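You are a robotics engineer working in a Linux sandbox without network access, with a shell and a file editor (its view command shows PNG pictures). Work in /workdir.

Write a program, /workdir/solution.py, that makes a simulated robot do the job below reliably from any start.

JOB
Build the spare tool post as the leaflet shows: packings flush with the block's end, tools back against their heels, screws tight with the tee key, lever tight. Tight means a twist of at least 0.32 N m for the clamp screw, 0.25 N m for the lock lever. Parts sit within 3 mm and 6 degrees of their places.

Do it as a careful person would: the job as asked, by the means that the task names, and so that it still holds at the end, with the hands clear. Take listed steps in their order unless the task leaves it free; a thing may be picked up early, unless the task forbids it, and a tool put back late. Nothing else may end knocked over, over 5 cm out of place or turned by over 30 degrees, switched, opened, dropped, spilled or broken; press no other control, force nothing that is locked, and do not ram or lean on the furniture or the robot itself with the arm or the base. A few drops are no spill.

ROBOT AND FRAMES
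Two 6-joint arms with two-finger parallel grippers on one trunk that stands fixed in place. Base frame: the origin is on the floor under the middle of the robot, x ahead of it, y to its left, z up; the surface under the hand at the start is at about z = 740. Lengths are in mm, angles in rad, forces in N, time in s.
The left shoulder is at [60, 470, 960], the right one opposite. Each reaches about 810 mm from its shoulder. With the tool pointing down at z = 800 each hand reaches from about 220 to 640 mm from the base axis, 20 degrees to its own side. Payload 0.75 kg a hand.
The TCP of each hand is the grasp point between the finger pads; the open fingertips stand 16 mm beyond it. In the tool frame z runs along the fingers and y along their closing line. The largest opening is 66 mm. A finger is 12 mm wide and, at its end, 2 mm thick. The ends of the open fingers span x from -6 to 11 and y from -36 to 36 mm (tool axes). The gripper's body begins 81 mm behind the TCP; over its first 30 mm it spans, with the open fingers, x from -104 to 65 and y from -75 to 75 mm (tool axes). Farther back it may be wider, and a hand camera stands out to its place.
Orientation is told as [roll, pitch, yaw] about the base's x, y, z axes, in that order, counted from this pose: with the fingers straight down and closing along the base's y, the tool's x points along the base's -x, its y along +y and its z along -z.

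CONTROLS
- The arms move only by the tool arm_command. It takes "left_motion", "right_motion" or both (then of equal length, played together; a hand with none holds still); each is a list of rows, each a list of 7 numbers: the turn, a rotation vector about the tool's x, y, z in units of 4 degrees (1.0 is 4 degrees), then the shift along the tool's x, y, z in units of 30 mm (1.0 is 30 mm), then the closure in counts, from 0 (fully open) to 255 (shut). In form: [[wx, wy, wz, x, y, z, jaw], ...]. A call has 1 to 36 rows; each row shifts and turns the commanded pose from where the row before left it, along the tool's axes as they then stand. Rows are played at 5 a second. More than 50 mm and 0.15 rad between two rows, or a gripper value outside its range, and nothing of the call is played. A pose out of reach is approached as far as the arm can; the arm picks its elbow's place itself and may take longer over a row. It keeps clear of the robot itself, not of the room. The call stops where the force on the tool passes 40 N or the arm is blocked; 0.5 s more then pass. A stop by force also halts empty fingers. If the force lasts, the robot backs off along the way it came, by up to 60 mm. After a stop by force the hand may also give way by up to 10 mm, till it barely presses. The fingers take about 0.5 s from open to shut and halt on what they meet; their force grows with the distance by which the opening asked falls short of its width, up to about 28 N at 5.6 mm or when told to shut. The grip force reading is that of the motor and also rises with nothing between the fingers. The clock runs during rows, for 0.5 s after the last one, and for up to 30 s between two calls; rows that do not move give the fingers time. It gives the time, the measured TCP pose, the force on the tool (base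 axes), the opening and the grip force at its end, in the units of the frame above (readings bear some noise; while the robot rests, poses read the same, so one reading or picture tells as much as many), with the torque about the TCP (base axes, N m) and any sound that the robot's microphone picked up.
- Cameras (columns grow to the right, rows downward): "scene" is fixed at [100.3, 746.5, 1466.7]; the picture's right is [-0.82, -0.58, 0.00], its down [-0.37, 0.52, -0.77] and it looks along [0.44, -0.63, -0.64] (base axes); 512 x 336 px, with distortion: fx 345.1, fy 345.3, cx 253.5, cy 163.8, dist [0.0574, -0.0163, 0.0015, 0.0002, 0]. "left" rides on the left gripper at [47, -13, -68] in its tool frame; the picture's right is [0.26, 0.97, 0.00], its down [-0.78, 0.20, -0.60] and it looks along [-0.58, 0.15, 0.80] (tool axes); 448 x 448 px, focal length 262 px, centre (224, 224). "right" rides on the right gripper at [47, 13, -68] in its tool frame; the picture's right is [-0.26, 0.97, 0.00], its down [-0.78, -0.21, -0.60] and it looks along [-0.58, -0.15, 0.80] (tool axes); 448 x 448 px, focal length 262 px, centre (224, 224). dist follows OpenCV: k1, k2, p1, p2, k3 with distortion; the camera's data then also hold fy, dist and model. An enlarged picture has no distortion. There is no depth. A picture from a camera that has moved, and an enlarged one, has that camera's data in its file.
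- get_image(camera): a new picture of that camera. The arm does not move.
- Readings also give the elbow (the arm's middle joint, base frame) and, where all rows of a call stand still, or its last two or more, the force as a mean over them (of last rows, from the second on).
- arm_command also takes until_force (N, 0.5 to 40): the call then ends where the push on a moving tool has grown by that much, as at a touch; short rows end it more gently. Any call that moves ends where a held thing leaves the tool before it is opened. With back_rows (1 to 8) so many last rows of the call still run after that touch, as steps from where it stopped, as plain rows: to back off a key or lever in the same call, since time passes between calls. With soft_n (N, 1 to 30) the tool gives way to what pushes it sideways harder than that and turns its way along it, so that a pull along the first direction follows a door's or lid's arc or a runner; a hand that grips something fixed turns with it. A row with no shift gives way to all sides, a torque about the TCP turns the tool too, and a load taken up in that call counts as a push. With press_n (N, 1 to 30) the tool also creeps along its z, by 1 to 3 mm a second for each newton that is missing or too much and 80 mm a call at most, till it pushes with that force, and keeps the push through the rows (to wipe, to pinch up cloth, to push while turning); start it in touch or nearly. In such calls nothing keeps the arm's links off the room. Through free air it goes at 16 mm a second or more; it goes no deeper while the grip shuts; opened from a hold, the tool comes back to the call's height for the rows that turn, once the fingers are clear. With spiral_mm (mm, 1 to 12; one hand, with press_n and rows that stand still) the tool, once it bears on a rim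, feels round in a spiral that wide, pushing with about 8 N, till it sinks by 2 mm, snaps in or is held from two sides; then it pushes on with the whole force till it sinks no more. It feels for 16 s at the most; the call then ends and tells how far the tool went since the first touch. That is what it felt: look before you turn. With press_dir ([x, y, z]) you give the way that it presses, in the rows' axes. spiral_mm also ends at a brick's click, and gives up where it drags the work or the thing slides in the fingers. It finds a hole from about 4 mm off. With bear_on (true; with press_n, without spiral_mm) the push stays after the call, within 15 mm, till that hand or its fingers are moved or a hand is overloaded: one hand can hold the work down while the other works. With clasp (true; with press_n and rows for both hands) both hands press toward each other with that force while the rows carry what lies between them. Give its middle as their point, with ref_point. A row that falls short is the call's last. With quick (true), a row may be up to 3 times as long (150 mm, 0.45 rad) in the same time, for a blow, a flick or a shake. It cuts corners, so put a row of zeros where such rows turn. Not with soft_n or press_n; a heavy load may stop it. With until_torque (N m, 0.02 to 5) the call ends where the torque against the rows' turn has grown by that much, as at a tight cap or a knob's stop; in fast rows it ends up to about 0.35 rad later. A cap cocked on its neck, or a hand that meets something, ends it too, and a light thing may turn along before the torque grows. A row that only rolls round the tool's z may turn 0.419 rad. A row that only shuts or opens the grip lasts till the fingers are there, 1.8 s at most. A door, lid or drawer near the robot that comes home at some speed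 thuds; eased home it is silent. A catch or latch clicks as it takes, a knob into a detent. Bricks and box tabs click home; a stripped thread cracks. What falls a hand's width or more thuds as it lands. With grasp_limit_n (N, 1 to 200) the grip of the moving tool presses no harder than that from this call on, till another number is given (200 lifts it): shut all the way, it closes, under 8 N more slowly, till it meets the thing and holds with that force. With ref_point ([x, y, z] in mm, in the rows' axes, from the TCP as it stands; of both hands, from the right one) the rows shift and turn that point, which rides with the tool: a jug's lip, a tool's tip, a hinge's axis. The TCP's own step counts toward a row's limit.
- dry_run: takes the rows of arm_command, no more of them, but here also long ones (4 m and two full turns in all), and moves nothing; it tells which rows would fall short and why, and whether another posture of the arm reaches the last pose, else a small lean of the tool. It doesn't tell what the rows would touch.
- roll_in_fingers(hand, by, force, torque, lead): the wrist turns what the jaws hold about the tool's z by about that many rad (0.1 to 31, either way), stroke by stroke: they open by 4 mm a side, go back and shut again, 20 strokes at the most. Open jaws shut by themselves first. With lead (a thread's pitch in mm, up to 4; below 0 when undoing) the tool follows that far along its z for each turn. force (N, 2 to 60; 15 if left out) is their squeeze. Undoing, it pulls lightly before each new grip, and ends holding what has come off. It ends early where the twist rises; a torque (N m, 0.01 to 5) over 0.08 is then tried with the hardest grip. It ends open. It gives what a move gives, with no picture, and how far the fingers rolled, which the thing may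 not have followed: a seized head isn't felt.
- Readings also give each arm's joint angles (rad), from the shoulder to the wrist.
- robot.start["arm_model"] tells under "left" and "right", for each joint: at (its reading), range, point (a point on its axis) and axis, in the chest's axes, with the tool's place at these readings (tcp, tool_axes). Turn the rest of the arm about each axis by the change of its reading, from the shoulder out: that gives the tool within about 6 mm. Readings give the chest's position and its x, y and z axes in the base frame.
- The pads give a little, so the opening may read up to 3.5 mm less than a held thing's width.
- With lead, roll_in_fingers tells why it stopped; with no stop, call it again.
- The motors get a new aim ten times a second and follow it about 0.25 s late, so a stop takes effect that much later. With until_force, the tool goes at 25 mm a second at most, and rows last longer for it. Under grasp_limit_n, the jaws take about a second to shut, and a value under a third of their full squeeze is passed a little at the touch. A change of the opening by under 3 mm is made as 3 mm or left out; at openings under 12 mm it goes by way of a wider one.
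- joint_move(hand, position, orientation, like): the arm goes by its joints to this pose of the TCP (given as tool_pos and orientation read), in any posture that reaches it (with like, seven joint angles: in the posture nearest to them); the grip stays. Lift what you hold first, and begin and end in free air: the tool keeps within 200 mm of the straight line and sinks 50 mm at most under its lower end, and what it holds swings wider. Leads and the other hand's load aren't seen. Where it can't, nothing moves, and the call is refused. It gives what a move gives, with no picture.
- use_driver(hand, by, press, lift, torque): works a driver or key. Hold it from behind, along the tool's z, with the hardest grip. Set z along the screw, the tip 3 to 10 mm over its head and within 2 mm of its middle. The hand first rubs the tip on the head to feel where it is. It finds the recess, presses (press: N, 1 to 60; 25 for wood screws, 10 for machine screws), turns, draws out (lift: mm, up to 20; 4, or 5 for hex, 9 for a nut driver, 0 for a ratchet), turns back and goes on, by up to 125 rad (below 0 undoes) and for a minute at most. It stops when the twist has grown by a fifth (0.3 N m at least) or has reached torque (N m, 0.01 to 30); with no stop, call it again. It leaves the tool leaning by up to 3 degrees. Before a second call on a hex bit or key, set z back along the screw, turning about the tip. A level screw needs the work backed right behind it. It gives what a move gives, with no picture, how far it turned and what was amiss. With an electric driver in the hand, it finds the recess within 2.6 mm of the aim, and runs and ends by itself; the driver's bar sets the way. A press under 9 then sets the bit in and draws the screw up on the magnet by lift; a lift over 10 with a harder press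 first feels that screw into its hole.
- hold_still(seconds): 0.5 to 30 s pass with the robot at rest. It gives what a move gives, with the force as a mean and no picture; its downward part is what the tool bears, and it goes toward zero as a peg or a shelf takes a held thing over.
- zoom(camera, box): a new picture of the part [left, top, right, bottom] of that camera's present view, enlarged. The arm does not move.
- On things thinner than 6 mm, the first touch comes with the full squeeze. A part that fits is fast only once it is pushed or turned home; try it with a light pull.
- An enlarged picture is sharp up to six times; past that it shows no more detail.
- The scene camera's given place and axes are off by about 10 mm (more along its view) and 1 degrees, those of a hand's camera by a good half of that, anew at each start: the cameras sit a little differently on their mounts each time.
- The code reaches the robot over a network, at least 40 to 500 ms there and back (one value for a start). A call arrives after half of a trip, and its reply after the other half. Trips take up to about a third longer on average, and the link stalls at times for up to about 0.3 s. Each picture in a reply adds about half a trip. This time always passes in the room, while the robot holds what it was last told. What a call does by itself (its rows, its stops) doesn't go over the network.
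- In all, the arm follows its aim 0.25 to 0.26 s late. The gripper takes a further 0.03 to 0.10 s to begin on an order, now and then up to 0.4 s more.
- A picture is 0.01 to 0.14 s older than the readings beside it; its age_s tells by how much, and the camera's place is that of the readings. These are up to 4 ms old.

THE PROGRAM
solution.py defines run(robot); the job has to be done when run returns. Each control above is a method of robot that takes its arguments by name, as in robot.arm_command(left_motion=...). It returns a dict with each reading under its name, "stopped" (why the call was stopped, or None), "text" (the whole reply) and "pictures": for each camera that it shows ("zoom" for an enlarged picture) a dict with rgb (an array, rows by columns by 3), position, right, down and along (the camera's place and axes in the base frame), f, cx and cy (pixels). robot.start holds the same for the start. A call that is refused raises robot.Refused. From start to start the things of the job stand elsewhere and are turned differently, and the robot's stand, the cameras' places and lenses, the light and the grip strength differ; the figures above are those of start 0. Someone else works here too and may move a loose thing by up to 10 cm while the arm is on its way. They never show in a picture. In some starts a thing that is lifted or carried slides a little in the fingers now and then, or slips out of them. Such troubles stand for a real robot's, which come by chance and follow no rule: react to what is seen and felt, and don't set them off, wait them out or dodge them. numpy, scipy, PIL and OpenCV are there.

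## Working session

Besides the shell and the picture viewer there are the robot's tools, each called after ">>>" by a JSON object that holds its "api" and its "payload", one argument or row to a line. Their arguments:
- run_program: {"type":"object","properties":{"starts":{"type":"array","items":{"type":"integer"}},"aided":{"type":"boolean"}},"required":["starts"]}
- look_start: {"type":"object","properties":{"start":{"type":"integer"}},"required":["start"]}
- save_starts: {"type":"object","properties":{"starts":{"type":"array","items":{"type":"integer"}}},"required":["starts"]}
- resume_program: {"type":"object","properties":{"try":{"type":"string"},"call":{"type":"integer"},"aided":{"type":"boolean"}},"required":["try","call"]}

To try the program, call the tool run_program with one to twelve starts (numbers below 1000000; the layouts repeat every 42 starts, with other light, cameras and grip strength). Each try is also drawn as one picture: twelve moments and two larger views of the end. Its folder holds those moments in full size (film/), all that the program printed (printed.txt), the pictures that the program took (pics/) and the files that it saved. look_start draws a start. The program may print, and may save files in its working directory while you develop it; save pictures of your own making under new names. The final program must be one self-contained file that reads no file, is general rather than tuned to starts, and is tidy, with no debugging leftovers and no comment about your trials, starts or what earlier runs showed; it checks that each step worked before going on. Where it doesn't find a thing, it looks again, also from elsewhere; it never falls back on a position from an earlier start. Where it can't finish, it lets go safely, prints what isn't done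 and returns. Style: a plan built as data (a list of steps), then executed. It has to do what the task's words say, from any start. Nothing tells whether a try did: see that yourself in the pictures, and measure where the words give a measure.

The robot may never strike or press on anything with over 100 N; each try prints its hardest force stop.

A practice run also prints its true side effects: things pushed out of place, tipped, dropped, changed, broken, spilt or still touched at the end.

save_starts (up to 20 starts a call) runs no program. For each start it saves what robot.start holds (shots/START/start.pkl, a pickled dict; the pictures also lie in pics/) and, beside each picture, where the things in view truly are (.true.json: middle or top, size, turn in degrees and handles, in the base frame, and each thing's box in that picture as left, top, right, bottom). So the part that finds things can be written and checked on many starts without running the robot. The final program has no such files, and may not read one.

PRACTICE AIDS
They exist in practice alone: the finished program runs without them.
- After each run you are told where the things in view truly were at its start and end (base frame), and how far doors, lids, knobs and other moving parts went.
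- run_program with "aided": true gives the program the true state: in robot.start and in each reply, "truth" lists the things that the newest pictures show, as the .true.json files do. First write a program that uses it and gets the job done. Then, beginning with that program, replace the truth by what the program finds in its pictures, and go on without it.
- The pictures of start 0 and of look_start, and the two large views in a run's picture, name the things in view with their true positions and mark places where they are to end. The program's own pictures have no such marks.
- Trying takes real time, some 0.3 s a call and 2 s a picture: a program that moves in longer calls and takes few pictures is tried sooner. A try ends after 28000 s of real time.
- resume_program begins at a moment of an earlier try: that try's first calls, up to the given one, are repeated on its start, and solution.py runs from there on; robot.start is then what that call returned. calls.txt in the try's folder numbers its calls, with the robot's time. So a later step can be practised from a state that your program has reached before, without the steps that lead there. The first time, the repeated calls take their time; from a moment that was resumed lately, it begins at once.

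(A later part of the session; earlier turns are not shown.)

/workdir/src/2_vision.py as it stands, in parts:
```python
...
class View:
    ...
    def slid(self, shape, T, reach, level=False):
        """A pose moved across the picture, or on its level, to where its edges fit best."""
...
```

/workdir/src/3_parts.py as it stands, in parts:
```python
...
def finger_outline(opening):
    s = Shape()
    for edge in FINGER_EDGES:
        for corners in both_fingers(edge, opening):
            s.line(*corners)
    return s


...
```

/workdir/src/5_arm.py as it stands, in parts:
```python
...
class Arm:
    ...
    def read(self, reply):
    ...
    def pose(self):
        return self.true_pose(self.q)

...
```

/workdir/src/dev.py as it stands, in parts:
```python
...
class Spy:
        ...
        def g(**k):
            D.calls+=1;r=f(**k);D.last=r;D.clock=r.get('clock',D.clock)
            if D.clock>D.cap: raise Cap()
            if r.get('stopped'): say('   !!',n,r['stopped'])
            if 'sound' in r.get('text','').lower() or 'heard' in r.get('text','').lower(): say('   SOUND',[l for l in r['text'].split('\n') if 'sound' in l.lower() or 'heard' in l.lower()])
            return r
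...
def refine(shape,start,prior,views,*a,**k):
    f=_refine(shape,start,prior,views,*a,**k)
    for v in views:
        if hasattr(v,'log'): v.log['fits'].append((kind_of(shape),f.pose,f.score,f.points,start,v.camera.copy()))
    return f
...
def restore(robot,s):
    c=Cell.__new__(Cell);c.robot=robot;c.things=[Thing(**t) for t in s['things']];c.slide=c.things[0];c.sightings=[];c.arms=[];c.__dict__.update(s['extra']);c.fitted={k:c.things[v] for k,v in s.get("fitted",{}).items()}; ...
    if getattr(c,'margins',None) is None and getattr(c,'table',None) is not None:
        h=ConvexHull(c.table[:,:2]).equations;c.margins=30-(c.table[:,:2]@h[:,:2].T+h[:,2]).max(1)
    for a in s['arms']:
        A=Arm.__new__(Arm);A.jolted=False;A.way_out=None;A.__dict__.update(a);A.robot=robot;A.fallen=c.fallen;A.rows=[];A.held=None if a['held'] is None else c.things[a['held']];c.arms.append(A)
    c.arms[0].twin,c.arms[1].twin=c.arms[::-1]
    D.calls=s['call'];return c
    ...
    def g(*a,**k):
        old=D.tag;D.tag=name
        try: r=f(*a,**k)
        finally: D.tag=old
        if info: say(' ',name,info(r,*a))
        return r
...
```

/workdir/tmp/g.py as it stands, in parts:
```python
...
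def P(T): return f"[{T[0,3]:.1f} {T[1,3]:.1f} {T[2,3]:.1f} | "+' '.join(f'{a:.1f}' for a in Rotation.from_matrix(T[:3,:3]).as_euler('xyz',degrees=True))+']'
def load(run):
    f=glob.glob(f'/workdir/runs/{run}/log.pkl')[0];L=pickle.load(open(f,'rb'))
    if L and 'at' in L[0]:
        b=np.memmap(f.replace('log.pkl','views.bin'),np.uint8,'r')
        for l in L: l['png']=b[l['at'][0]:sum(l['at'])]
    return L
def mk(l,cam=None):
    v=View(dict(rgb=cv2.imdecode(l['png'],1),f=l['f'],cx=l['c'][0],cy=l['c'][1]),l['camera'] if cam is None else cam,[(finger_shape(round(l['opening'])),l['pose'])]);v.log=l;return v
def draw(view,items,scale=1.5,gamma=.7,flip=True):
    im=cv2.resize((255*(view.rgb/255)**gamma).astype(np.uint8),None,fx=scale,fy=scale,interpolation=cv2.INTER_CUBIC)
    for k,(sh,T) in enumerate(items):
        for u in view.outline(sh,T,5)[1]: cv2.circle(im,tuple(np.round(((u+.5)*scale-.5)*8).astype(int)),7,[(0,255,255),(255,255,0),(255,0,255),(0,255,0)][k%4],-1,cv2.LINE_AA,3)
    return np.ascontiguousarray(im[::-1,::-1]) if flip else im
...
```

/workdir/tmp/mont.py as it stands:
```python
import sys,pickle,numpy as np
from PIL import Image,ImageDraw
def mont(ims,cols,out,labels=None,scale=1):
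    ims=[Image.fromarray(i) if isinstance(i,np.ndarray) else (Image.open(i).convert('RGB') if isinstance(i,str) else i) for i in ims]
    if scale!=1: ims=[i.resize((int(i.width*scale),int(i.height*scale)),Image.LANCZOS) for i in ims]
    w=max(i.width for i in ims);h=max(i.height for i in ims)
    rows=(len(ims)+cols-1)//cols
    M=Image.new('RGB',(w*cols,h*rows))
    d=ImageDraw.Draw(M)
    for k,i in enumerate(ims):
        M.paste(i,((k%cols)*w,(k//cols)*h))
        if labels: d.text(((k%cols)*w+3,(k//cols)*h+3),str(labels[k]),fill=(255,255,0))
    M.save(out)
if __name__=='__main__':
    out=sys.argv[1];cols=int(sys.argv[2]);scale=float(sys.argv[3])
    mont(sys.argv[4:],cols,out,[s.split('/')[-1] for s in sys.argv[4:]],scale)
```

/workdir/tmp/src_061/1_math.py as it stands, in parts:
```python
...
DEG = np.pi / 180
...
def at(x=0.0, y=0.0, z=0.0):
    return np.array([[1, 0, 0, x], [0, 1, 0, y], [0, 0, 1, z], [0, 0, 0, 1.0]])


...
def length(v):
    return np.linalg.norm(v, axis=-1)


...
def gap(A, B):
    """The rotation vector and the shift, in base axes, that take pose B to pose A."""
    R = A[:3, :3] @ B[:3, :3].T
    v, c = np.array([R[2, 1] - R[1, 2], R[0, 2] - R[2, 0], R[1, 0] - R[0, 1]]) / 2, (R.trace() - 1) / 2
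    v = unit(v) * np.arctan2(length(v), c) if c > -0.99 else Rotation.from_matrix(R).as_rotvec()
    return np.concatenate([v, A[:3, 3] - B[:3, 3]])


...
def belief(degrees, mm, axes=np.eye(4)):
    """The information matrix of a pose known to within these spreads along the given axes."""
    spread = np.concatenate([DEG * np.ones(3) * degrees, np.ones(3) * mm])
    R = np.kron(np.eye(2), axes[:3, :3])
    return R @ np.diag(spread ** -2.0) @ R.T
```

View /workdir/tmp/m.png

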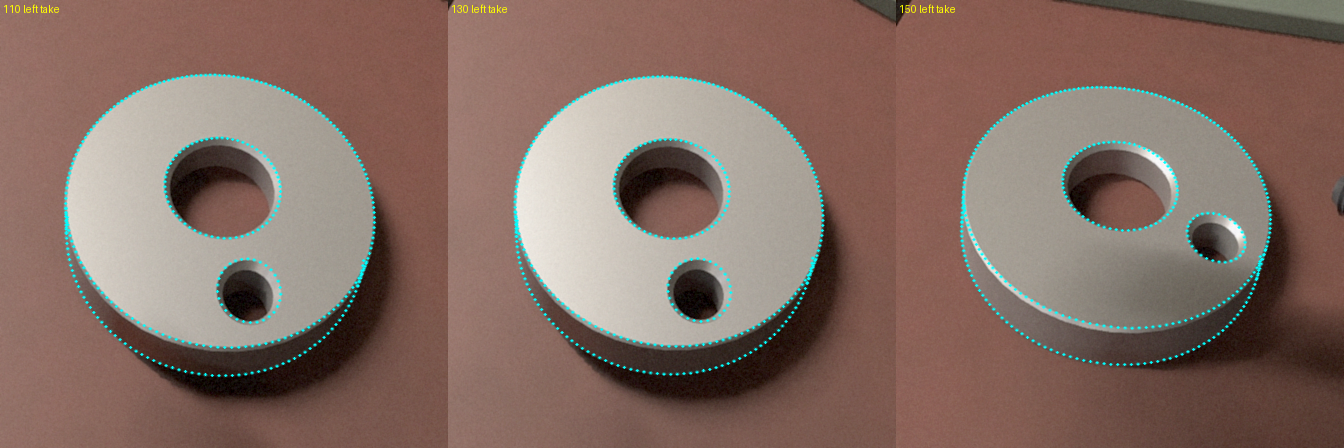

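```bash
cd /workdir && ls runs/063_start140 runs/063_start140/film; python - <<'EOF'
exec(open('/workdir/tmp/g.py').read())
import os
for d in sorted(glob.glob('runs/063_*')+glob.glob('runs/062_*')):
    c=restore(None,pickle.load(open(d+'/state_0.pkl','rb')))
    L=load(os.path.basename(d))
    t=[x for l in L[:30] for x in (l['truth'] or []) if 'slide' in x['name'] or 'stud' in x['name']]
    print(d[5:],c.slide.pose[:3,3],t[0]['centre'] if t else None)
    for a in c.arms: print('    ',a.side[0],P(a.lens),a.errors[:8]/DEG,a.errors[8:11]/DEG,a.errors[11:])
EOF
```

```text
runs/063_start140:
calls.txt
film
film.png
log.pkl
log.txt
moves.pkl
pics
printed.txt
solution.py
state_0.pkl
state_1.pkl
state_2.pkl
state_3.pkl
views.bin

runs/063_start140/film:
00_0s.png
01_19s.png
02_45s.png
03_70s.png
04_90s.png
05_108s.png
06_167s.png
07_204s.png
08_248s.png
09_294s.png
10_349s.png
11_393s.png
062_start100 [415.83  81.53 793.61] None
     l [59.0 -10.4 -70.8 | -36.5 -0.1 75.3] [ 1.34  0.81 -0.41 -4.22 -1.68  0.8   0.37  0.1 ] [-0.3   0.21 -0.02] [ 0.25 -1.22 -0.71]
     r [45.2 14.1 -61.7 | -36.6 0.3 105.4] [ 0.68  0.42 -0.18 -1.16 -1.86 -0.29  0.15  0.03] [ 0.33  0.05 -0.01] [ 1.05  1.17 -0.64]
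062_start84 [555.5   30.83 793.53] None
     l [48.1 -16.0 -71.5 | -36.7 -0.3 75.1] [ 0.42  0.42 -0.06 -1.69  1.51 -0.81  0.17  0.04] [-0.13  0.16  0.02] [ 0.15 -0.69 -2.04]
     r [44.0 10.6 -73.6 | -36.7 0.1 104.7] [ 1.18  0.07 -0.01 -3.05  0.64 -0.16  0.01 -0.09] [ 0.05  0.07 -0.  ] [ 0.88  0.59 -0.74]
062_start85 [506.71 -24.19 793.67] None
     l [44.9 -10.3 -61.0 | -37.3 -0.1 75.1] [-0.47  0.04 -0.23  2.34  0.93  0.83  0.11  0.12] [ 0.11 -0.12 -0.02] [ 0.8   0.1  -0.84]
     r [44.2 9.9 -64.9 | -37.0 0.4 105.4] [ 0.19  0.43 -0.25 -1.92  2.32  3.97  0.28 -0.04] [ 0.05 -0.02  0.07] [ 1.19  0.25 -0.36]
062_start86 [461.23  82.08 793.5 ] None
     l [48.0 -16.0 -74.3 | -36.6 0.0 75.3] [ 0.66  0.13  0.36 -2.44 -0.45 -0.54  0.29  0.1 ] [0.06 0.12 0.01] [ 0.3  -0.54 -1.12]
     r [44.8 8.5 -68.2 | -37.0 -0.2 105.1] [-0.82 -0.49  0.19  2.43 -0.48  4.25 -0.16  0.06] [-0.14  0.01  0.07] [ 0.75  0.19 -1.52]
062_start87 [511.58 128.33 793.59] None
     l [57.4 -6.8 -66.4 | -36.5 -0.4 74.8] [-0.2  -0.27  0.14  1.08 -0.69 -3.43  0.03 -0.11] [-0.03  0.09  0.06] [ 0.95 -0.16 -0.87]
     r [42.5 12.0 -65.2 | -37.5 0.0 104.7] [-1.31 -0.28  0.32  2.39  0.79 -1.5  -0.21 -0.02] [ 0.   -0.12 -0.04] [ 0.12  0.42 -2.59]
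062_start89 [512.48 -17.97 793.5 ] None
     l [37.6 -13.0 -56.1 | -36.6 0.3 75.2] [-1.23 -0.15  0.04  2.11  0.54  0.87 -0.05 -0.02] [-0.12  0.14 -0.02] [ 0.56 -0.64 -0.76]
     r [50.4 10.1 -66.0 | -36.9 -0.3 105.0] [ 1.3   0.18 -0.01 -2.69 -1.75 -0.45  0.26  0.03] [-0.01 -0.08 -0.01] [ 0.76  0.17 -1.18]
062_start91 [504.54 -72.43 793.57] None
     l [49.2 -19.2 -74.5 | -36.9 -0.1 75.0] [ 1.32 -0.12  0.2  -3.08  0.05  2.19 -0.2  -0.1 ] [-0.37  0.12 -0.05] [-0.7  -0.51 -1.09]
     r [56.8 14.5 -77.5 | -36.7 0.1 104.6] [-1.22 -0.05  0.2   2.25  2.55  0.36  0.2   0.04] [-0.11 -0.15  0.01] [ 1.32  0.15 -0.95]
062_start94 [461.26  38.84 793.47] None
     l [52.1 -14.6 -77.1 | -36.6 -0.1 75.4] [ 0.26  0.47  0.24 -3.84  1.25 -0.18  0.3   0.05] [-0.15  0.23  0.  ] [ 0.41 -0.5  -1.73]
     r [47.2 10.2 -61.0 | -36.7 0.1 104.5] [ 0.58  0.39 -0.48  1.   -2.34  0.85  0.1   0.09] [0.08 0.1  0.02] [ 0.32  1.18 -1.59]
062_start95 [407.24  29.47 793.58] None
     l [46.6 -10.2 -68.4 | -36.6 0.0 74.9] [ 1.68  0.46 -0.47 -3.64  0.16 -0.96  0.23  0.  ] [-0.13  0.11  0.03] [ 0.66 -0.74 -0.21]
     r [47.0 15.1 -68.3 | -36.8 0.5 105.4] [ 0.52  0.22  0.29 -1.64  0.43 -4.94  0.24  0.09] [ 0.   -0.01 -0.07] [ 0.6   0.46 -1.96]
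062_start96 [559.67  30.43 793.59] None
     l [44.5 -14.1 -68.1 | -36.4 -0.5 75.2] [ 0.13  0.29 -0.49 -0.65  0.94  1.82  0.05 -0.02] [-0.08  0.12 -0.04] [ 0.48 -0.35 -0.69]
     r [46.3 14.0 -71.1 | -36.5 -0.2 104.7] [ 0.36 -0.38  0.75 -0.95 -1.11 -1.04 -0.04  0.02] [ 0.3   0.09 -0.03] [ 0.89  0.87 -1.17]
063_start126 [555.14  31.02 793.51] None
     l [49.3 -8.9 -76.7 | -36.9 -0.1 74.9] [ 0.45  0.25  0.07 -1.72  1.48 -0.88  0.13  0.03] [-0.08  0.08  0.02] [ 0.12 -0.33 -1.53]
     r [34.5 9.6 -62.3 | -37.0 0.1 105.0] [ 1.2   0.23  0.05 -3.05  0.61  0.06  0.11  0.01] [0.19 0.24 0.  ] [ 0.53  0.82 -1.09]
063_start128 [459.49  83.27 793.63] None
     l [40.9 -11.0 -63.6 | -36.8 -0.0 74.7] [ 0.8  -0.36  0.43 -2.49 -0.4  -0.14 -0.   -0.1 ] [-0.13  0.15  0.  ] [ 1.22 -0.23 -0.6 ]
     r [49.1 14.4 -77.3 | -37.0 0.2 104.8] [-0.6  -0.48  0.42  2.36 -0.6   4.29 -0.03  0.12] [-0.14 -0.04  0.07] [ 0.75  0.   -1.27]
063_start129 [512.03 127.52 793.62] None
     l [51.3 -21.8 -72.5 | -36.6 0.1 75.3] [-0.13 -0.04  0.01  1.04 -0.65 -3.6   0.07  0.05] [-0.04  0.07  0.06] [ 0.97  0.13 -1.13]
     r [57.0 4.9 -76.5 | -36.7 -0.3 105.2] [-1.35 -0.52  0.53  2.33  0.77 -1.14 -0.2  -0.05] [ 0.24  0.01 -0.03] [ 0.95  0.76 -1.28]
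063_start131 [513.   -17.51 793.56] None
     l [48.7 -12.8 -73.8 | -36.9 0.4 75.3] [-1.27  0.07 -0.02  2.13  0.58  0.89  0.12  0.03] [-0.23  0.07 -0.02] [ 0.73 -0.44 -0.64]
     r [50.7 14.6 -72.2 | -36.3 0.0 105.0] [ 1.29  0.28 -0.22 -2.69 -1.7  -0.45  0.25 -0.  ] [-0.08  0.16 -0.01] [ 1.03  0.3  -1.18]
063_start133 [505.06 -72.65 793.53] None
     l [48.3 -15.6 -78.6 | -36.4 -0.1 75.3] [ 1.34 -0.24 -0.07 -3.13  0.17  1.97 -0.45 -0.03] [-0.21  0.42 -0.05] [-0.17 -0.15 -0.84]
     r [35.7 13.3 -64.5 | -36.8 0.4 104.9] [-1.28  0.01 -0.01  2.23  2.62  0.48  0.09  0.01] [-0.19  0.02  0.01] [ 1.27  0.12 -1.22]
063_start134 [455.9   79.43 793.55] None
     l [44.8 -14.2 -65.6 | -36.8 -0.7 75.1] [-0.26  0.27 -0.26  0.76  1.62 -0.08  0.1   0.12] [0.02 0.03 0.  ] [ 1.07 -0.04 -0.75]
     r [51.3 6.9 -67.1 | -36.7 -0.1 105.2] [-1.41 -0.51  0.58  2.96  1.83  2.4  -0.11  0.2 ] [ 0.01 -0.02  0.05] [ 0.85  0.37 -0.92]
063_start136 [461.27  38.47 793.45] None
     l [54.7 -11.1 -71.5 | -37.0 -0.1 75.2] [ 0.32  0.36  0.07 -3.91  1.28  0.22  0.12 -0.05] [-0.36  0.01 -0.01] [ 0.4  -0.74 -1.65]
     r [49.9 10.0 -68.7 | -36.9 -0.1 105.2] [ 0.54  0.47 -0.28  1.05 -2.6   0.7   0.35 -0.05] [ 0.27 -0.04  0.02] [ 0.73  0.71 -0.85]
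063_start138 [560.5   30.52 793.59] None
     l [38.0 -9.3 -62.2 | -37.0 -0.3 75.3] [ 0.09  0.45 -0.6  -0.66  0.99  1.8   0.09  0.04] [-0.04  0.15 -0.04] [ 0.47 -0.29 -0.61]
     r [49.0 10.6 -64.4 | -36.8 -0.3 104.9] [ 0.34 -0.53  0.79 -0.97 -1.19 -1.04 -0.08 -0.  ] [ 0.42  0.01 -0.03] [0.9  0.8  0.02]
063_start140 [511.32  74.23 793.67] None
     l [33.3 -13.0 -65.6 | -36.9 -0.2 73.6] [-1.44 -0.17  0.29  5.34 -1.39  0.97  0.13  0.07] [-0.23  0.02 -0.03] [-0.69  4.47  5.95]
     r [40.2 8.3 -67.7 | -37.2 -0.0 105.3] [-0.58 -0.33  0.64 -0.55  0.93  2.33 -0.    0.12] [0.05 0.1  0.05] [ 0.82  0.31 -1.24]
063_start142 [414.56  81.42 793.65] None
     l [52.7 -12.2 -68.5 | -36.8 -0.1 74.7] [ 1.45  0.49 -0.08 -4.21 -1.75  1.04  0.31  0.16] [-0.45  0.17 -0.03] [-0.11 -1.41  0.03]
     r [39.1 10.7 -63.6 | -37.5 0.3 105.1] [ 0.86  0.52  0.14 -1.26 -1.88 -0.1   0.35  0.24] [ 0.25 -0.04 -0.  ] [ 0.87  1.01 -0.66]
```

```bash
cd /workdir && python - <<'EOF'
exec(open('/workdir/tmp/g.py').read())
L=load('063_start140');ims=[]
for l in L[:3]:
    print(l['call'],l['side'],l['opening'],[(round(f[2],2),f[3],P(f[1])) for f in l['fits']])
    if l['fits'] and l['fits'][0][0] is None:
        v=mk(l,l['lens']);v.blockers=[];f=max(l['fits'],key=lambda f:f[2]);ims.append(draw(v,[(finger_outline(l['opening']),f[1])],2,.7))
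mont(ims,2,'tmp/m.png',['l','r'])
EOF
grep -n "def finger_outline" -A22 src/3_parts.py
```

```text
2 left 66.0 [(np.float64(0.5), 226, '[14.6 -1.0 -2.9 | -0.1 0.2 1.7]'), (np.float64(0.49), 221, '[14.1 -1.8 -4.3 | -0.4 0.5 0.2]'), (np.float64(0.34), 242, '[11.5 1.3 3.8 | -0.1 0.2 -0.0]'), (np.float64(0.36), 173, '[9.9 3.8 9.7 | -0.3 -0.0 0.2]'), (np.float64(0.34), 173, '[9.8 4.0 10.0 | -0.2 0.2 0.1]'), (np.float64(0.33), 175, '[7.4 7.0 16.8 | -0.1 0.1 -0.2]'), (np.float64(0.33), 176, '[6.1 9.1 21.3 | -0.1 0.1 0.1]')]
5 right 66.0 [(np.float64(0.67), 196, '[9.8 8.4 -7.8 | 0.1 0.4 0.8]'), (np.float64(0.94), 230, '[7.5 4.6 0.4 | -0.2 0.5 -0.4]'), (np.float64(0.94), 230, '[7.5 4.6 0.4 | -0.2 0.4 -0.4]'), (np.float64(0.94), 230, '[7.5 4.6 0.5 | -0.2 0.5 -0.4]'), (np.float64(0.94), 230, '[7.5 4.6 0.5 | -0.2 0.4 -0.4]'), (np.float64(0.94), 230, '[7.5 4.6 0.5 | -0.2 0.4 -0.4]'), (np.float64(0.53), 245, '[4.6 2.0 6.6 | -0.0 0.3 0.3]')]
8 left 66.0 [(np.float64(0.16), 151, '[501.6 -151.5 785.2 | -1.6 -0.4 0.2]'), (np.float64(0.26), 314, '[495.0 81.4 811.7 | 4.0 4.2 2.2]'), (np.float64(0.18), 324, '[467.8 100.4 791.3 | 0.1 -1.3 -3.0]'), (np.float64(0.26), 207, '[532.1 -100.2 790.4 | -1.9 -3.4 2.4]'), (np.float64(0.67), 248, '[527.2 84.8 812.0 | 4.1 -3.3 -2.8]'), (np.float64(0.67), 248, '[527.2 84.7 812.0 | 4.1 -3.3 -2.8]')]
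147:def finger_outline(opening):
148-    s = Shape()
149-    for edge in FINGER_EDGES:
150-        for corners in both_fingers(edge, opening):
151-            s.line(*corners)
152-    return s
153-
154-
155-def tool_axes(azimuth, tilt=0.0, roll=0.0):
156-    """The fingers point down, then tilt so that they point toward the azimuth; the camera is behind them."""
157-    return rz(azimuth) @ ry(np.pi - tilt) @ rz(roll)
158-
```

View /workdir/tmp/m.png

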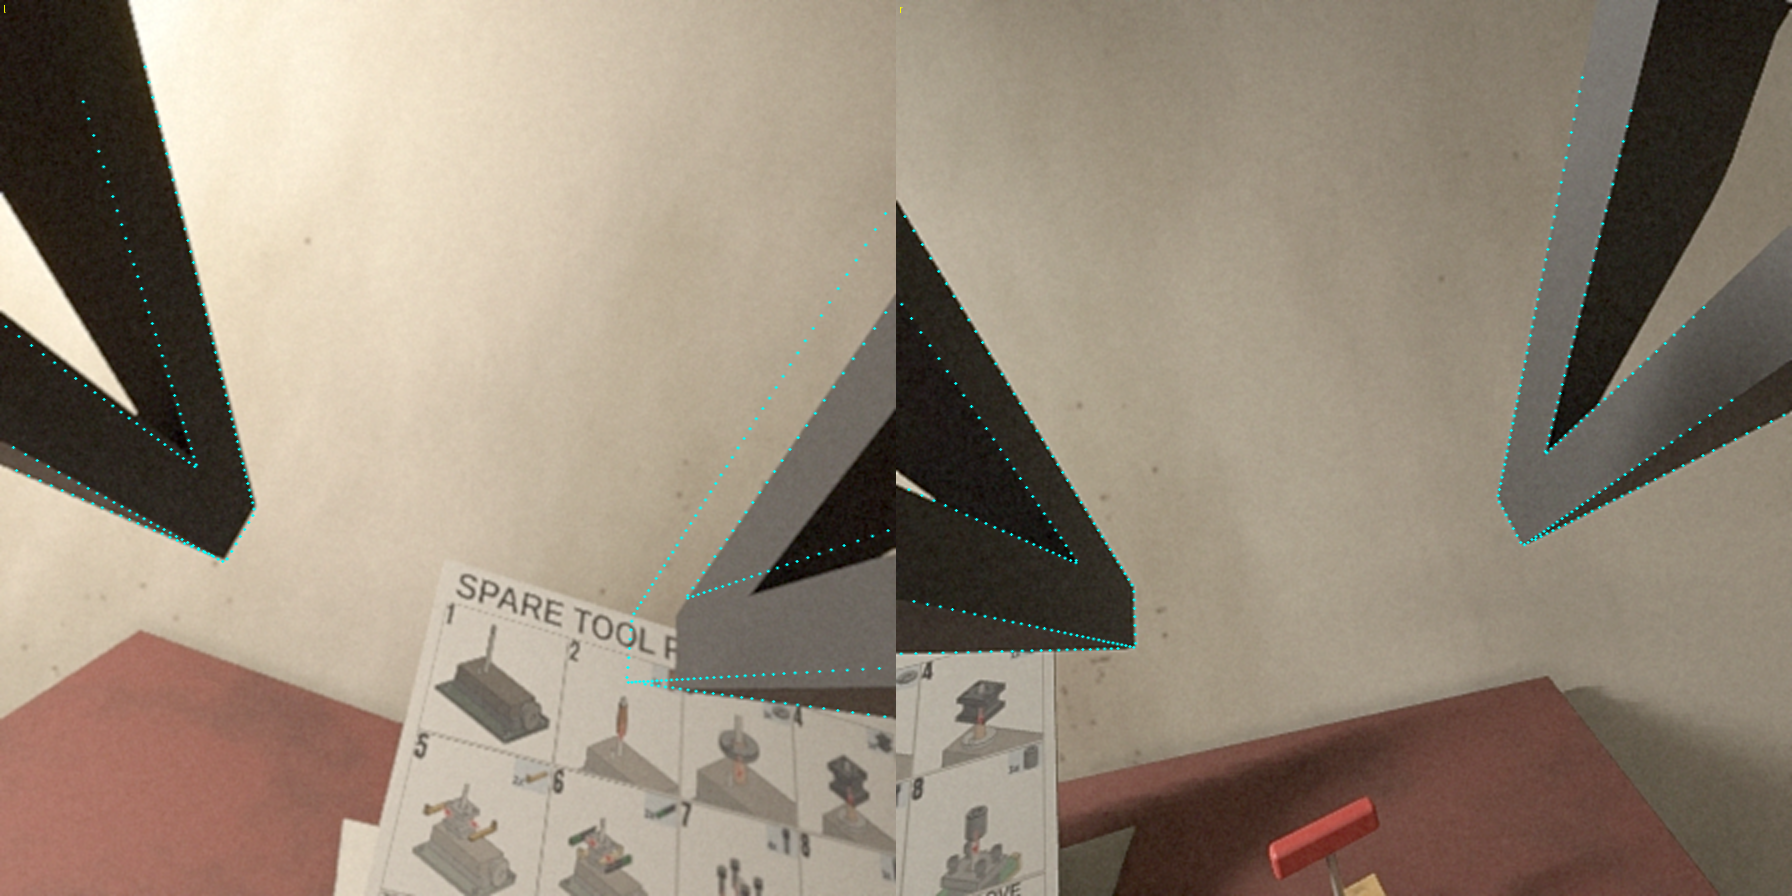

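```bash
cd /workdir && cat src/2_vision.py
```

```text
# ---------------------------------------------------------------- models and how they are fitted to pictures

class Shape:
    """A union of convex solids, with the edges that a camera sees on them."""

    def __init__(self):
        self.solids, self.lines, self.rims, self.rods, self.sampled = [], [], [], [], {}

    def hull(self, corners, paint='steel'):
        self.solids.append((ConvexHull(corners), paint))
        return self

    def line(self, *corners):
        self.lines += [np.array(pair, float) for pair in zip(corners, corners[1:])]
        return self

    def rim(self, centre, radius, normal=Z):
        self.rims.append((along(normal, centre), radius))
        return self

    def box(self, low, high, paint='steel', edges='xyz'):
        corners = np.array(list(itertools.product(*zip(low, high))), float)
        for a, b in itertools.combinations(corners, 2):
            if (a != b).sum() == 1 and 'xyz'[(a != b).argmax()] in edges:
                self.line(a, b)
        return self.hull(corners, paint)

    def prism(self, plan, bottom, top):
        low, high = (np.array([(x, y, z) for x, y in plan]) for z in (bottom, top))
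        for corners in ([*low, low[0]], [*high, high[0]], *zip(low, high)):
            self.line(*corners)
        return self.hull(np.concatenate([low, high]))

    def rounded_box(self, low, high, radius, paint):
        inner = Shape().box(np.add(low, radius), np.subtract(high, radius))
        self.rods += [(along(b - a, a), length(b - a), radius) for a, b in inner.lines]
        bulges = radius * unit(np.array(list(itertools.product((-1, -0.4, 0, 0.4, 1), repeat=3))))
        return self.hull((inner.corners[:, None] + bulges).reshape(-1, 3), paint)

    def rod(self, start, end, radius, paint='steel', rims=(0, 1)):
        T, height = along(np.subtract(end, start), start), length(np.subtract(end, start))
        self.rods.append((T, height, radius))
        self.rims += [(T @ at(z=k * height), radius) for k in rims]
        return self.hull(np.concatenate([apply(T @ at(z=z), radius * circle(16)) for z in (0, height)]), paint)

    def planes(self):
        faces = [np.unique(hull.equations.round(6), axis=0) for hull, _ in self.solids]
        return np.concatenate(faces), np.cumsum([0] + [len(f) for f in faces[:-1]])

    def corners(self):
        return np.concatenate([hull.points[hull.vertices] for hull, _ in self.solids])

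    def middle(self):
        return (self.corners.min(0) + self.corners.max(0)) / 2

    def radius(self):
        return length(self.corners - self.middle).max()

    def skin(self):
        """Points all over the surface, and the paint of each."""
        points, paints = [], []
        for hull, paint in self.solids:
            found, step = [], np.clip(np.cbrt(hull.volume) / 10, 1.5, 5 if self.radius < 200 else 10)
            for triangle in hull.points[hull.simplices]:
                n = int(2 * length(triangle - triangle[[1, 2, 0]]).max() / step) + 1
                i, j = np.triu_indices(n + 1)
                found.append(np.stack([i, j - i, n - j], 1) @ triangle / n)
            found = np.concatenate(found)
            points.append(found[np.unique(np.floor(found / step + 0.01), axis=0, return_index=True)[1]])
            paints += [paint] * len(points[-1])
        return np.concatenate(points), np.array(paints)

    def distance(self, points):
        """How far each point is outside the shape (less than the true distance near corners)."""
        planes, firsts = self.planes
        return np.maximum.reduceat(points @ planes[:, :3].T + planes[:, 3], firsts, 1).min(1)

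    def hides(self, eye, points, inset=0.25):
        planes, firsts = self.planes
        near = points @ planes[:, :3].T + planes[:, 3] + inset
        fall = near - (planes[:, :3] @ eye + planes[:, 3] + inset)
        cut = near / np.where(abs(fall) < 1e-9, 1e-9, fall)
        enter = np.maximum.reduceat(np.where(fall > -1e-9, cut, 0), firsts, 1)
        leave = np.minimum.reduceat(np.where(fall > -1e-9, 1, cut), firsts, 1)
        return (np.maximum(enter, 0) < np.minimum(leave, 1)).any(1)

    def edges(self, eye, step):
        """Points on the edges that the shape itself leaves in sight, and the edges' directions."""
        step = 1.4 ** round(np.log(step) / np.log(1.4))
        if step not in self.sampled:
            pieces = [sample_line(a, b, step) for a, b in self.lines]
            for T, radius in self.rims:
                ring = circle(max(8, int(2 * np.pi * radius / step)))
                pieces.append((apply(T, radius * ring), np.cross(Z, ring) @ T[:3, :3].T))
            self.sampled[step] = [tuple(np.concatenate(part) for part in zip(*pieces))]
        pieces = list(self.sampled[step])
        for T, height, radius in self.rods:
            e = apply(inv(T), eye)
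            for side in (-1, 1):
                foot = T @ rz(heading(e) + side * np.arccos(min(1, radius / length(e[:2]))))
                pieces.append(sample_line(*apply(foot, [[radius, 0, 0], [radius, 0, height]]), step))
        points, directions = (np.concatenate(part) for part in zip(*pieces))
        seen = ~self.hides(eye, points) if self.solids else np.ones(len(points), bool)
        return points[seen], directions[seen]


def circle(n):
    a = np.arange(n) * 2 * np.pi / n
    return np.stack([np.cos(a), np.sin(a), 0 * a], 1)


def sample_line(a, b, step):
    n = max(1, int(length(b - a) / step))
    return a + np.outer((np.arange(n) + 0.5) / n, b - a), np.tile(unit(b - a), (n, 1))


TINTS = {'table': [(0.3, 0.1), (0.45, 0.16)], 'steel': [(0.06, 0.04), (0.14, 0.16)],
         'brass': [(0.23, 0.6), (0.08, 0.4)], 'wood': [(0.28, 0.4)], 'bronze': [(0.52, 0.42), (0.65, 0.6)],
         'green': [(-0.45, 0.4)], 'red': [(0.8, 0.12)]}
PAINTS = [*TINTS, 'dark']
LIKENESS = np.array([[0.45 * (seen == wanted) + 0.55 * (seen not in ('table', 'dark') and (seen, wanted) != ('wood', 'dark'))
                      for wanted in PAINTS] for seen in PAINTS], np.float32)


def edge_strength(across, lengthwise):
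    g = np.maximum(across - 1.5 * lengthwise, 0) ** 2
    return g / (g + 0.025 ** 2)


class View:
    """A picture with the pose of its camera, and the (shape, pose) pairs that may block its sight."""

    def __init__(self, picture, camera, blockers=()):
        self.rgb, self.f, self.camera, self.blockers = picture['rgb'], picture['f'], camera, list(blockers)
        self.centre = np.array([picture['cx'], picture['cy']]) - 0.5
        smooth = cv2.GaussianBlur(self.rgb.astype(np.float32), (0, 0), 1.0)
        level = cv2.GaussianBlur(smooth.mean(2), (0, 0), 5)[..., None] + 14
        self.gx, self.gy = (cv2.Sobel(smooth, cv2.CV_32F, *d, scale=1 / 8) / level for d in ((1, 0), (0, 1)))

    def pixels(self, points):
        P = apply(inv(self.camera), points)
        return self.centre + self.f * P[..., :2] / np.maximum(P[..., 2:], 1)

    def ground(self, pixels, height):
        """Where the rays through these pixels meet a level plane."""
        flat = (np.asarray(pixels, float) - self.centre) / self.f
        rays = flat @ self.camera[:3, :2].T + self.camera[:3, 2]
        return self.camera[:3, 3] + rays * (height - self.camera[2, 3]) / np.minimum(rays[..., 2:], -0.05)

    def sees(self, points):
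        u, eye = self.pixels(points), self.camera[:3, 3]
        seen = ((u > 2) & (u < len(self.rgb) - 3)).all(1) & ((points - eye) @ self.camera[:3, 2] > 15)
        for shape, T in self.blockers:
            rays, middle = points[seen] - eye, apply(T, shape.middle) - eye
            if (length(np.cross(unit(rays), middle)) < shape.radius).any():
                seen[seen] = ~shape.hides(apply(inv(T), eye), apply(inv(T), points[seen]))
        return seen

    def outline(self, shape, T, spacing=7):
        """The points of a shape's edges in sight, their pixels and the edges' normals there."""
        eye = apply(inv(T), self.camera[:3, 3])
        points, directions = shape.edges(eye, max(0.5, spacing * length(eye) / self.f))
        points = apply(T, points)
        seen = self.sees(points)
        points, directions = points[seen], directions[seen] @ T[:3, :3].T
        u = self.pixels(points)
        return points, u, unit(self.pixels(points + 0.01 * directions) - u)[:, ::-1] * [1, -1]

    def crossings(self, u, normals, reach):
        """The picture's edges met along each normal: how far away they are and how clear."""
        steps, tangents = np.arange(-reach, reach + 1), normals[:, ::-1] * [1, -1]
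        gx = gy = 0
        for aside in (-1.5, 0, 1.5):
            where = ((u + aside * tangents)[:, None] + steps[:, None] * normals[:, None]).astype(np.float32)
            gx, gy = (s + cv2.remap(g, where, None, cv2.INTER_LINEAR) / 3 for s, g in ((gx, self.gx), (gy, self.gy)))
        across, lengthwise = (length(gx * d[:, None, :1] + gy * d[:, None, 1:]) for d in (normals, tangents))
        a, b, c = across[:, :-2], across[:, 1:-1], across[:, 2:]
        offsets = steps[1:-1] + np.clip((a - c) / np.minimum(2 * (a - 2 * b + c), -1e-9), -0.5, 0.5)
        return offsets, np.where((b >= a) & (b > c), edge_strength(b, lengthwise[:, 1:-1]), 0)

    def edge_map(self, direction, low, high):
        """How near each pixel of a box is to an edge with a normal, given in eighths of a half turn."""
        (a, b), (c, d), (x, y, _) = np.maximum(low, 0), high, circle(16)[direction]
        gx, gy = self.gx[b:d, a:c], self.gy[b:d, a:c]
        g = np.float32(edge_strength(length(gx * x + gy * y), length(gy * x - gx * y)))
        g = cv2.GaussianBlur(cv2.dilate(g, np.ones((3, 3))), (0, 0), 1.5)
        return np.pad(g, ((b - low[1], d - b - g.shape[0]), (a - low[0], c - a - g.shape[1])))

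    def paints(self):
        """How much each pixel looks like each paint, by the logarithms of red / green and green / blue."""
        logs = np.log(cv2.GaussianBlur(self.rgb.astype(np.float32), (0, 0), 1.0) + 18)
        u, v, level = logs[..., 0] - logs[..., 1], logs[..., 1] - logs[..., 2], logs[..., 0]
        misfit = np.array([np.min([(u - a) ** 2 + (v - b) ** 2 for a, b in tints], 0) for tints in TINTS.values()])
        like = np.exp((misfit.min(0) - misfit) / 0.01)
        like /= like.sum(0)
        glare = like[1] * (self.rgb[..., 1] > 225) / 2
        like[1:3] += [-glare, glare]
        usual = np.average(level, weights=like[0] + 1e-6)
        return np.dstack([*like, like[1] * np.clip(0.5 + 3 * (usual - level), 0, 1)]).astype(np.float16)

    def paints_on(self, grid, size):
        """The paints seen on a level grid, weighted by how steeply each is looked at."""
        K = np.array([[self.f, 0, self.centre[0]], [0, self.f, self.centre[1]], [0, 0, 1]])
        rays = np.dstack([*np.indices(self.clear.shape)[::-1], self.clear * 0 + 1]) @ np.linalg.inv(K).T
        weights = np.float32(self.clear * np.maximum(-unit(rays) @ self.camera[2, :3], 0) ** 4)
        return cv2.warpPerspective(self.paints * weights[..., None], K @ inv(self.camera)[:3] @ grid, size,
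                                   flags=cv2.WARP_INVERSE_MAP | cv2.INTER_NEAREST)

    def silhouette(self, *placed):
        """For each pixel, the number of the paint that the (shape, pose) pairs put there, else 0."""
        mask = np.zeros(self.rgb.shape[:2], np.uint8)
        for shape, T in placed:
            for hull, paint in shape.solids:
                corners = apply(T, hull.points)
                if ((corners - self.camera[:3, 3]) @ self.camera[:3, 2]).max() > 15:
                    outline = cv2.convexHull(np.int32(8 * self.pixels(corners)))
                    cv2.fillConvexPoly(mask, outline, PAINTS.index(paint), shift=3)
        return mask

    def clear(self):
        """The pixels that no blocker covers."""
        return cv2.erode(np.uint8(self.silhouette(*self.blockers) == 0), np.ones((5, 5)), borderValue=0)

    def scale(self, point):
        """Pixels to the mm at a point."""
        return self.f / length(point - self.camera[:3, 3])

    def overlap(self, shape, T):
        """How well a shape covers its paints, and leaves none of them uncovered close by."""
        mask = self.silhouette((shape, T))
        near = cv2.dilate(mask, np.ones((int(16 * self.scale(apply(T, shape.middle))) | 1,) * 2))
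        where = (near > 0) & (self.clear > 0)
        likes, inside = self.paints[where] @ LIKENESS, mask[where] > 0
        like = likes[np.arange(len(likes)), np.where(inside, mask[where], near[where])]
        return like[inside].sum() / (inside.sum() + like[~inside].sum() + 1)

    def colours(self, shape, T):
        """How well the picture agrees at each green or brass point of a shape that is in sight."""
        found = []
        for paint, alike in (('green', ['green']), ('brass', ['brass', 'wood'])):
            points = shape.skin[0][shape.skin[1] == paint]
            points = apply(T, points[~shape.hides(apply(inv(T), self.camera[:3, 3]), points)])
            u, v = self.pixels(points[self.sees(points)]).astype(int).T
            found += list(self.paints[v, u] @ np.isin(PAINTS, alike))
        return found

    def best_shift(self, shape, T, reach):
        """The shift in pixels that lays a shape's edges best on the picture's, and how well."""
        points, u, normals = self.outline(shape, T, 8)
        total, reach, directions = 0, int(min(reach, 60)), np.round(heading(normals.T) * 8 / np.pi).astype(int) % 8
        for direction in set(directions):
            pixels = u[directions == direction].round().astype(int)
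            near = self.edge_map(direction, pixels.min(0) - reach - 4, pixels.max(0) + reach + 5)
            for a, b in pixels - pixels.min(0) + 4:
                total = total + near[b:b + 2 * reach + 1:2, a:a + 2 * reach + 1:2]
        if len(u) == 0:
            return np.zeros(2), 0.0
        return np.array(np.unravel_index(total.argmax(), total.shape))[::-1] * 2 - reach, total.max() / (len(u) + 5)

    def slid(self, shape, T, reach, level=False):
        """A pose moved across the picture, or on its level, to where its edges fit best."""
        middle = apply(T, shape.middle if shape.solids else np.zeros(3))
        shift, _ = self.best_shift(shape, T, reach)
        if level and unit(middle - self.camera[:3, 3])[2] < -0.35:
            return at(*self.ground(self.pixels(middle) + shift, middle[2]) - middle) @ T
        return at(*self.camera[:3, :2] @ shift * apply(inv(self.camera), middle)[2] / self.f) @ T


def shows_colours(views, shape, T):
    """False if the views should show green or brass of a shape at T, and none does."""
    found = [np.mean(colours) for view in views if len(colours := view.colours(shape, T)) > 12]
    return max(found, default=1) > 0.1


@dataclass
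class Fit:
    pose: np.ndarray
    information: np.ndarray
    score: float
    points: int


def refine(shape, start, prior, views, widths=(8, 5, 3, 2, 1.3, 1), pivot=None):
    """Fits a shape's edges to the views.  The prior tells how well start is known, about the pivot."""
    to_pivot = np.eye(4) if pivot is None else at(*apply(inv(start), pivot))
    first = T = start @ to_pivot
    for width in widths:
        rows, offsets, strengths = [], [], []
        for view in views:
            points, u, normals = view.outline(shape, T @ inv(to_pivot))
            if len(points) < 3:
                continue
            P = apply(inv(view.camera), points)
            pull = view.f / P[:, 2:] * np.c_[normals, -(normals * P[:, :2]).sum(1) / P[:, 2]] @ view.camera[:3, :3].T
            rows.append(np.c_[np.cross(points - T[:3, 3], pull), pull])
            for store, found in zip((offsets, strengths), view.crossings(u, normals, int(3 * width + 2))):
                store.append(found)
        if sum(map(len, rows)) < 8:
            return Fit(start, np.zeros((6, 6)), 0.0, 0)
        J, offsets, strengths = (np.concatenate(part) for part in (rows, offsets, strengths))
        step, so_far = np.zeros(6), gap(T, first)
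        for _ in range(4):
            votes = strengths * np.exp(-0.5 * ((offsets - (J @ step)[:, None]) / width) ** 2)
            total = votes.sum(1)
            weights = total / (total + 0.25) / (2 * width) ** 2
            information = J.T @ (J * weights[:, None])
            wanted = (votes * offsets).sum(1) / (total + 1e-9)
            step = np.linalg.solve(information + prior, J.T @ (weights * wanted) - prior @ so_far)
        T = nudge(T, step)
    score = (strengths * np.exp(-0.5 * ((offsets - (J @ step)[:, None]) / 1.5) ** 2)).max(1).mean()
    return Fit(T @ inv(to_pivot), information, score, len(J))
```

```bash
cd /workdir && cat > tmp/ff.py <<'EOF'
exec(open('/workdir/tmp/g.py').read())
import os,time
for d in sorted(glob.glob('runs/06[0-3]_*')+glob.glob('runs/05[0-9]_*')):
    try: L=load(os.path.basename(d))
    except Exception: continue
    for l in L[:3]:
        if l['fits'] and l['fits'][0][0] is None and l['call']<8 and 'lens' in l:
            v=mk(l,l['lens']);v.blockers=[];o=finger_outline(l['opening']);lens=l['lens'];t=time.time()
            old=max(l['fits'],key=lambda f:f[2])
            starts=[v.slid(o,v.slid(o,at(*lens[:3,2]*depth),60),20) for depth in range(-21,22,3)]
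            fs=[refine(o,T,belief(0.5,5),[v],pivot=lens[:3,3]) for T in starts];f=max(fs,key=lambda f:f.score)
            print(d[5:],l['side'][0],round(old[2],2),round(f.score,2),sum(g.score>f.score-.03 for g in fs),f.pose[:3,3].round(1),round(length(gap(f.pose,old[1])[3:]),2),round(time.time()-t,1))
EOF
python tmp/ff.py | tail -n 90
```

```text
058_start0 l 0.94 0.94 8 [-7.7  2.9  3.5] 0.01 0.7
058_start0 r 0.93 0.93 7 [ 6.8 -3.3  0.8] 0.03 0.7
058_start1 l 0.92 0.92 7 [-3.9 -0.4 11.2] 0.01 0.7
058_start1 r 0.89 0.89 8 [-2.5 -0.5  5.5] 0.02 0.7
058_start10 l 0.89 0.89 7 [ 0.1 -6.   2.4] 0.0 0.6
058_start10 r 0.92 0.92 7 [ 1.  -1.1  1. ] 0.01 0.7
058_start11 l 0.88 0.88 4 [  2.6  -1.6 -14.2] 0.0 0.7
058_start11 r 0.95 0.95 6 [-9.5 -7.8 10. ] 0.04 0.6
058_start2 l 0.9 0.9 5 [  2.4  -3.6 -11. ] 0.0 0.7
058_start2 r 0.91 0.91 4 [11.2  3.5 -3.3] 0.0 0.7
058_start7 l 0.95 0.95 7 [-6.1  6.1  8.7] 0.05 0.7
058_start7 r 0.94 0.94 6 [ 3.6  3.3 -6.1] 0.0 0.7
061_start42 l 0.9 0.9 8 [-5.5 -1.3  1.4] 0.01 0.6
061_start42 r 0.91 0.91 6 [-4.5  7.2  3. ] 0.01 0.7
061_start44 l 0.85 0.85 7 [ 6.6 -1.5 -7.7] 0.0 0.7
061_start44 r 0.9 0.9 8 [ 0.5 -1.8  0.8] 0.01 0.7
061_start50 l 0.92 0.92 9 [1.3 1.6 4.2] 0.01 0.6
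061_start50 r 0.95 0.95 9 [-3.6 -6.  -0.1] 0.03 0.6
061_start53 l 0.89 0.89 8 [ 1.3 -1.3  9. ] 0.0 0.7
061_start53 r 0.87 0.87 8 [-0.9 -5.8  2.8] 0.01 0.6
061_start54 l 0.9 0.9 6 [  8.1  -2.6 -15. ] 0.02 0.6
061_start54 r 0.9 0.9 4 [  7.    2.2 -15.5] 0.02 0.6
061_start58 l 0.9 0.9 8 [-0.3 -6.8  1. ] 0.0 0.6
061_start58 r 0.88 0.88 9 [-9.   5.5  5.7] 0.04 0.7
062_start100 l 0.92 0.92 10 [-11.2  -2.5   1.8] 0.02 0.7
062_start100 r 0.9 0.89 8 [ 1.3 -1.3 -5.8] 0.04 0.7
062_start84 l 0.92 0.92 9 [-0.8  3.   3. ] 0.05 0.6
062_start84 r 0.93 0.93 8 [3.  2.2 5.9] 0.04 0.5
062_start85 l 0.91 0.91 7 [ 4.3 -2.5 -6.9] 0.0 0.6
062_start85 r 0.94 0.94 5 [ 3.4  2.1 -2.5] 0.0 0.6
062_start86 l 0.88 0.88 9 [-1.5  3.4  5.6] 0.01 0.6
062_start86 r 0.93 0.93 6 [3.9 5.3 0.8] 0.01 0.6
062_start87 l 0.9 0.9 8 [-10.1  -4.9  -2.4] 0.01 0.6
062_start87 r 0.89 0.89 6 [ 6.8  0.2 -1.8] 0.0 0.6
062_start89 l 0.9 0.9 6 [  9.3  -0.9 -12.6] 0.01 0.5
062_start89 r 0.87 0.87 7 [-3.3  4.1 -1.4] 0.02 0.5
062_start91 l 0.94 0.94 9 [-1.3  5.5  5.7] 0.03 0.6
062_start91 r 0.95 0.95 6 [-10.4  -2.   10.3] 0.01 0.6
062_start94 l 0.91 0.9 8 [-4.7  3.5  8.2] 0.02 0.6
062_start94 r 0.9 0.9 8 [ 1.3  1.6 -6.6] 0.09 0.6
062_start95 l 0.87 0.87 7 [ 1.5 -2.  -0.4] 0.01 0.6
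062_start95 r 0.87 0.87 8 [ 0.9 -3.7  0.6] 0.04 0.6
062_start96 l 0.92 0.92 9 [ 2.4  2.8 -0.5] 0.02 0.6
062_start96 r 0.9 0.9 8 [ 2.  -1.8  3.3] 0.01 0.6
063_start126 l 0.93 0.93 9 [-2.6 -3.8  7.7] 0.12 0.6
063_start126 r 0.9 0.9 6 [14.6  4.  -4.4] 0.0 0.6
063_start128 l 0.88 0.88 7 [ 6.2 -0.7 -5. ] 0.0 0.6
063_start128 r 0.93 0.93 8 [-0.2 -2.1 10.1] 0.0 0.6
063_start129 l 0.9 0.9 9 [-2.7  9.5  3.5] 0.03 0.6
063_start129 r 0.91 0.9 7 [-9.7  7.3  9. ] 0.03 0.6
063_start131 l 0.96 0.96 8 [-0.5 -1.3  5.1] 0.01 0.7
063_start131 r 0.86 0.86 8 [-4.9 -1.9  4.4] 0.04 0.7
063_start133 l 0.93 0.93 8 [-1.8  3.2  9.8] 0.0 0.6
063_start133 r 0.91 0.91 4 [12.5 -0.1 -3.2] 0.0 0.6
063_start134 l 0.92 0.92 9 [ 3.   2.9 -2.5] 0.0 0.6
063_start134 r 0.9 0.9 5 [-3.4  6.  -0.7] 0.01 0.7
063_start136 l 0.93 0.92 10 [-7.4 -1.4  3.4] 0.03 0.7
063_start136 r 0.92 0.92 8 [-1.6  3.2  1.3] 0.0 0.7
063_start138 l 0.92 0.92 5 [ 9.9 -1.7 -6.6] 0.01 0.6
063_start138 r 0.91 0.91 7 [-0.5  1.8 -3.1] 0.01 0.7
063_start140 l 0.5 0.87 3 [ 16.7  -4.9 -10.8] 9.02 0.7
063_start140 r 0.94 0.94 6 [7.5 4.6 0.5] 0.03 0.7
063_start142 l 0.92 0.92 10 [-5.1  0.3 -0.3] 0.01 0.8
063_start142 r 0.93 0.93 6 [10.2  1.4 -3.6] 0.0 0.7
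```

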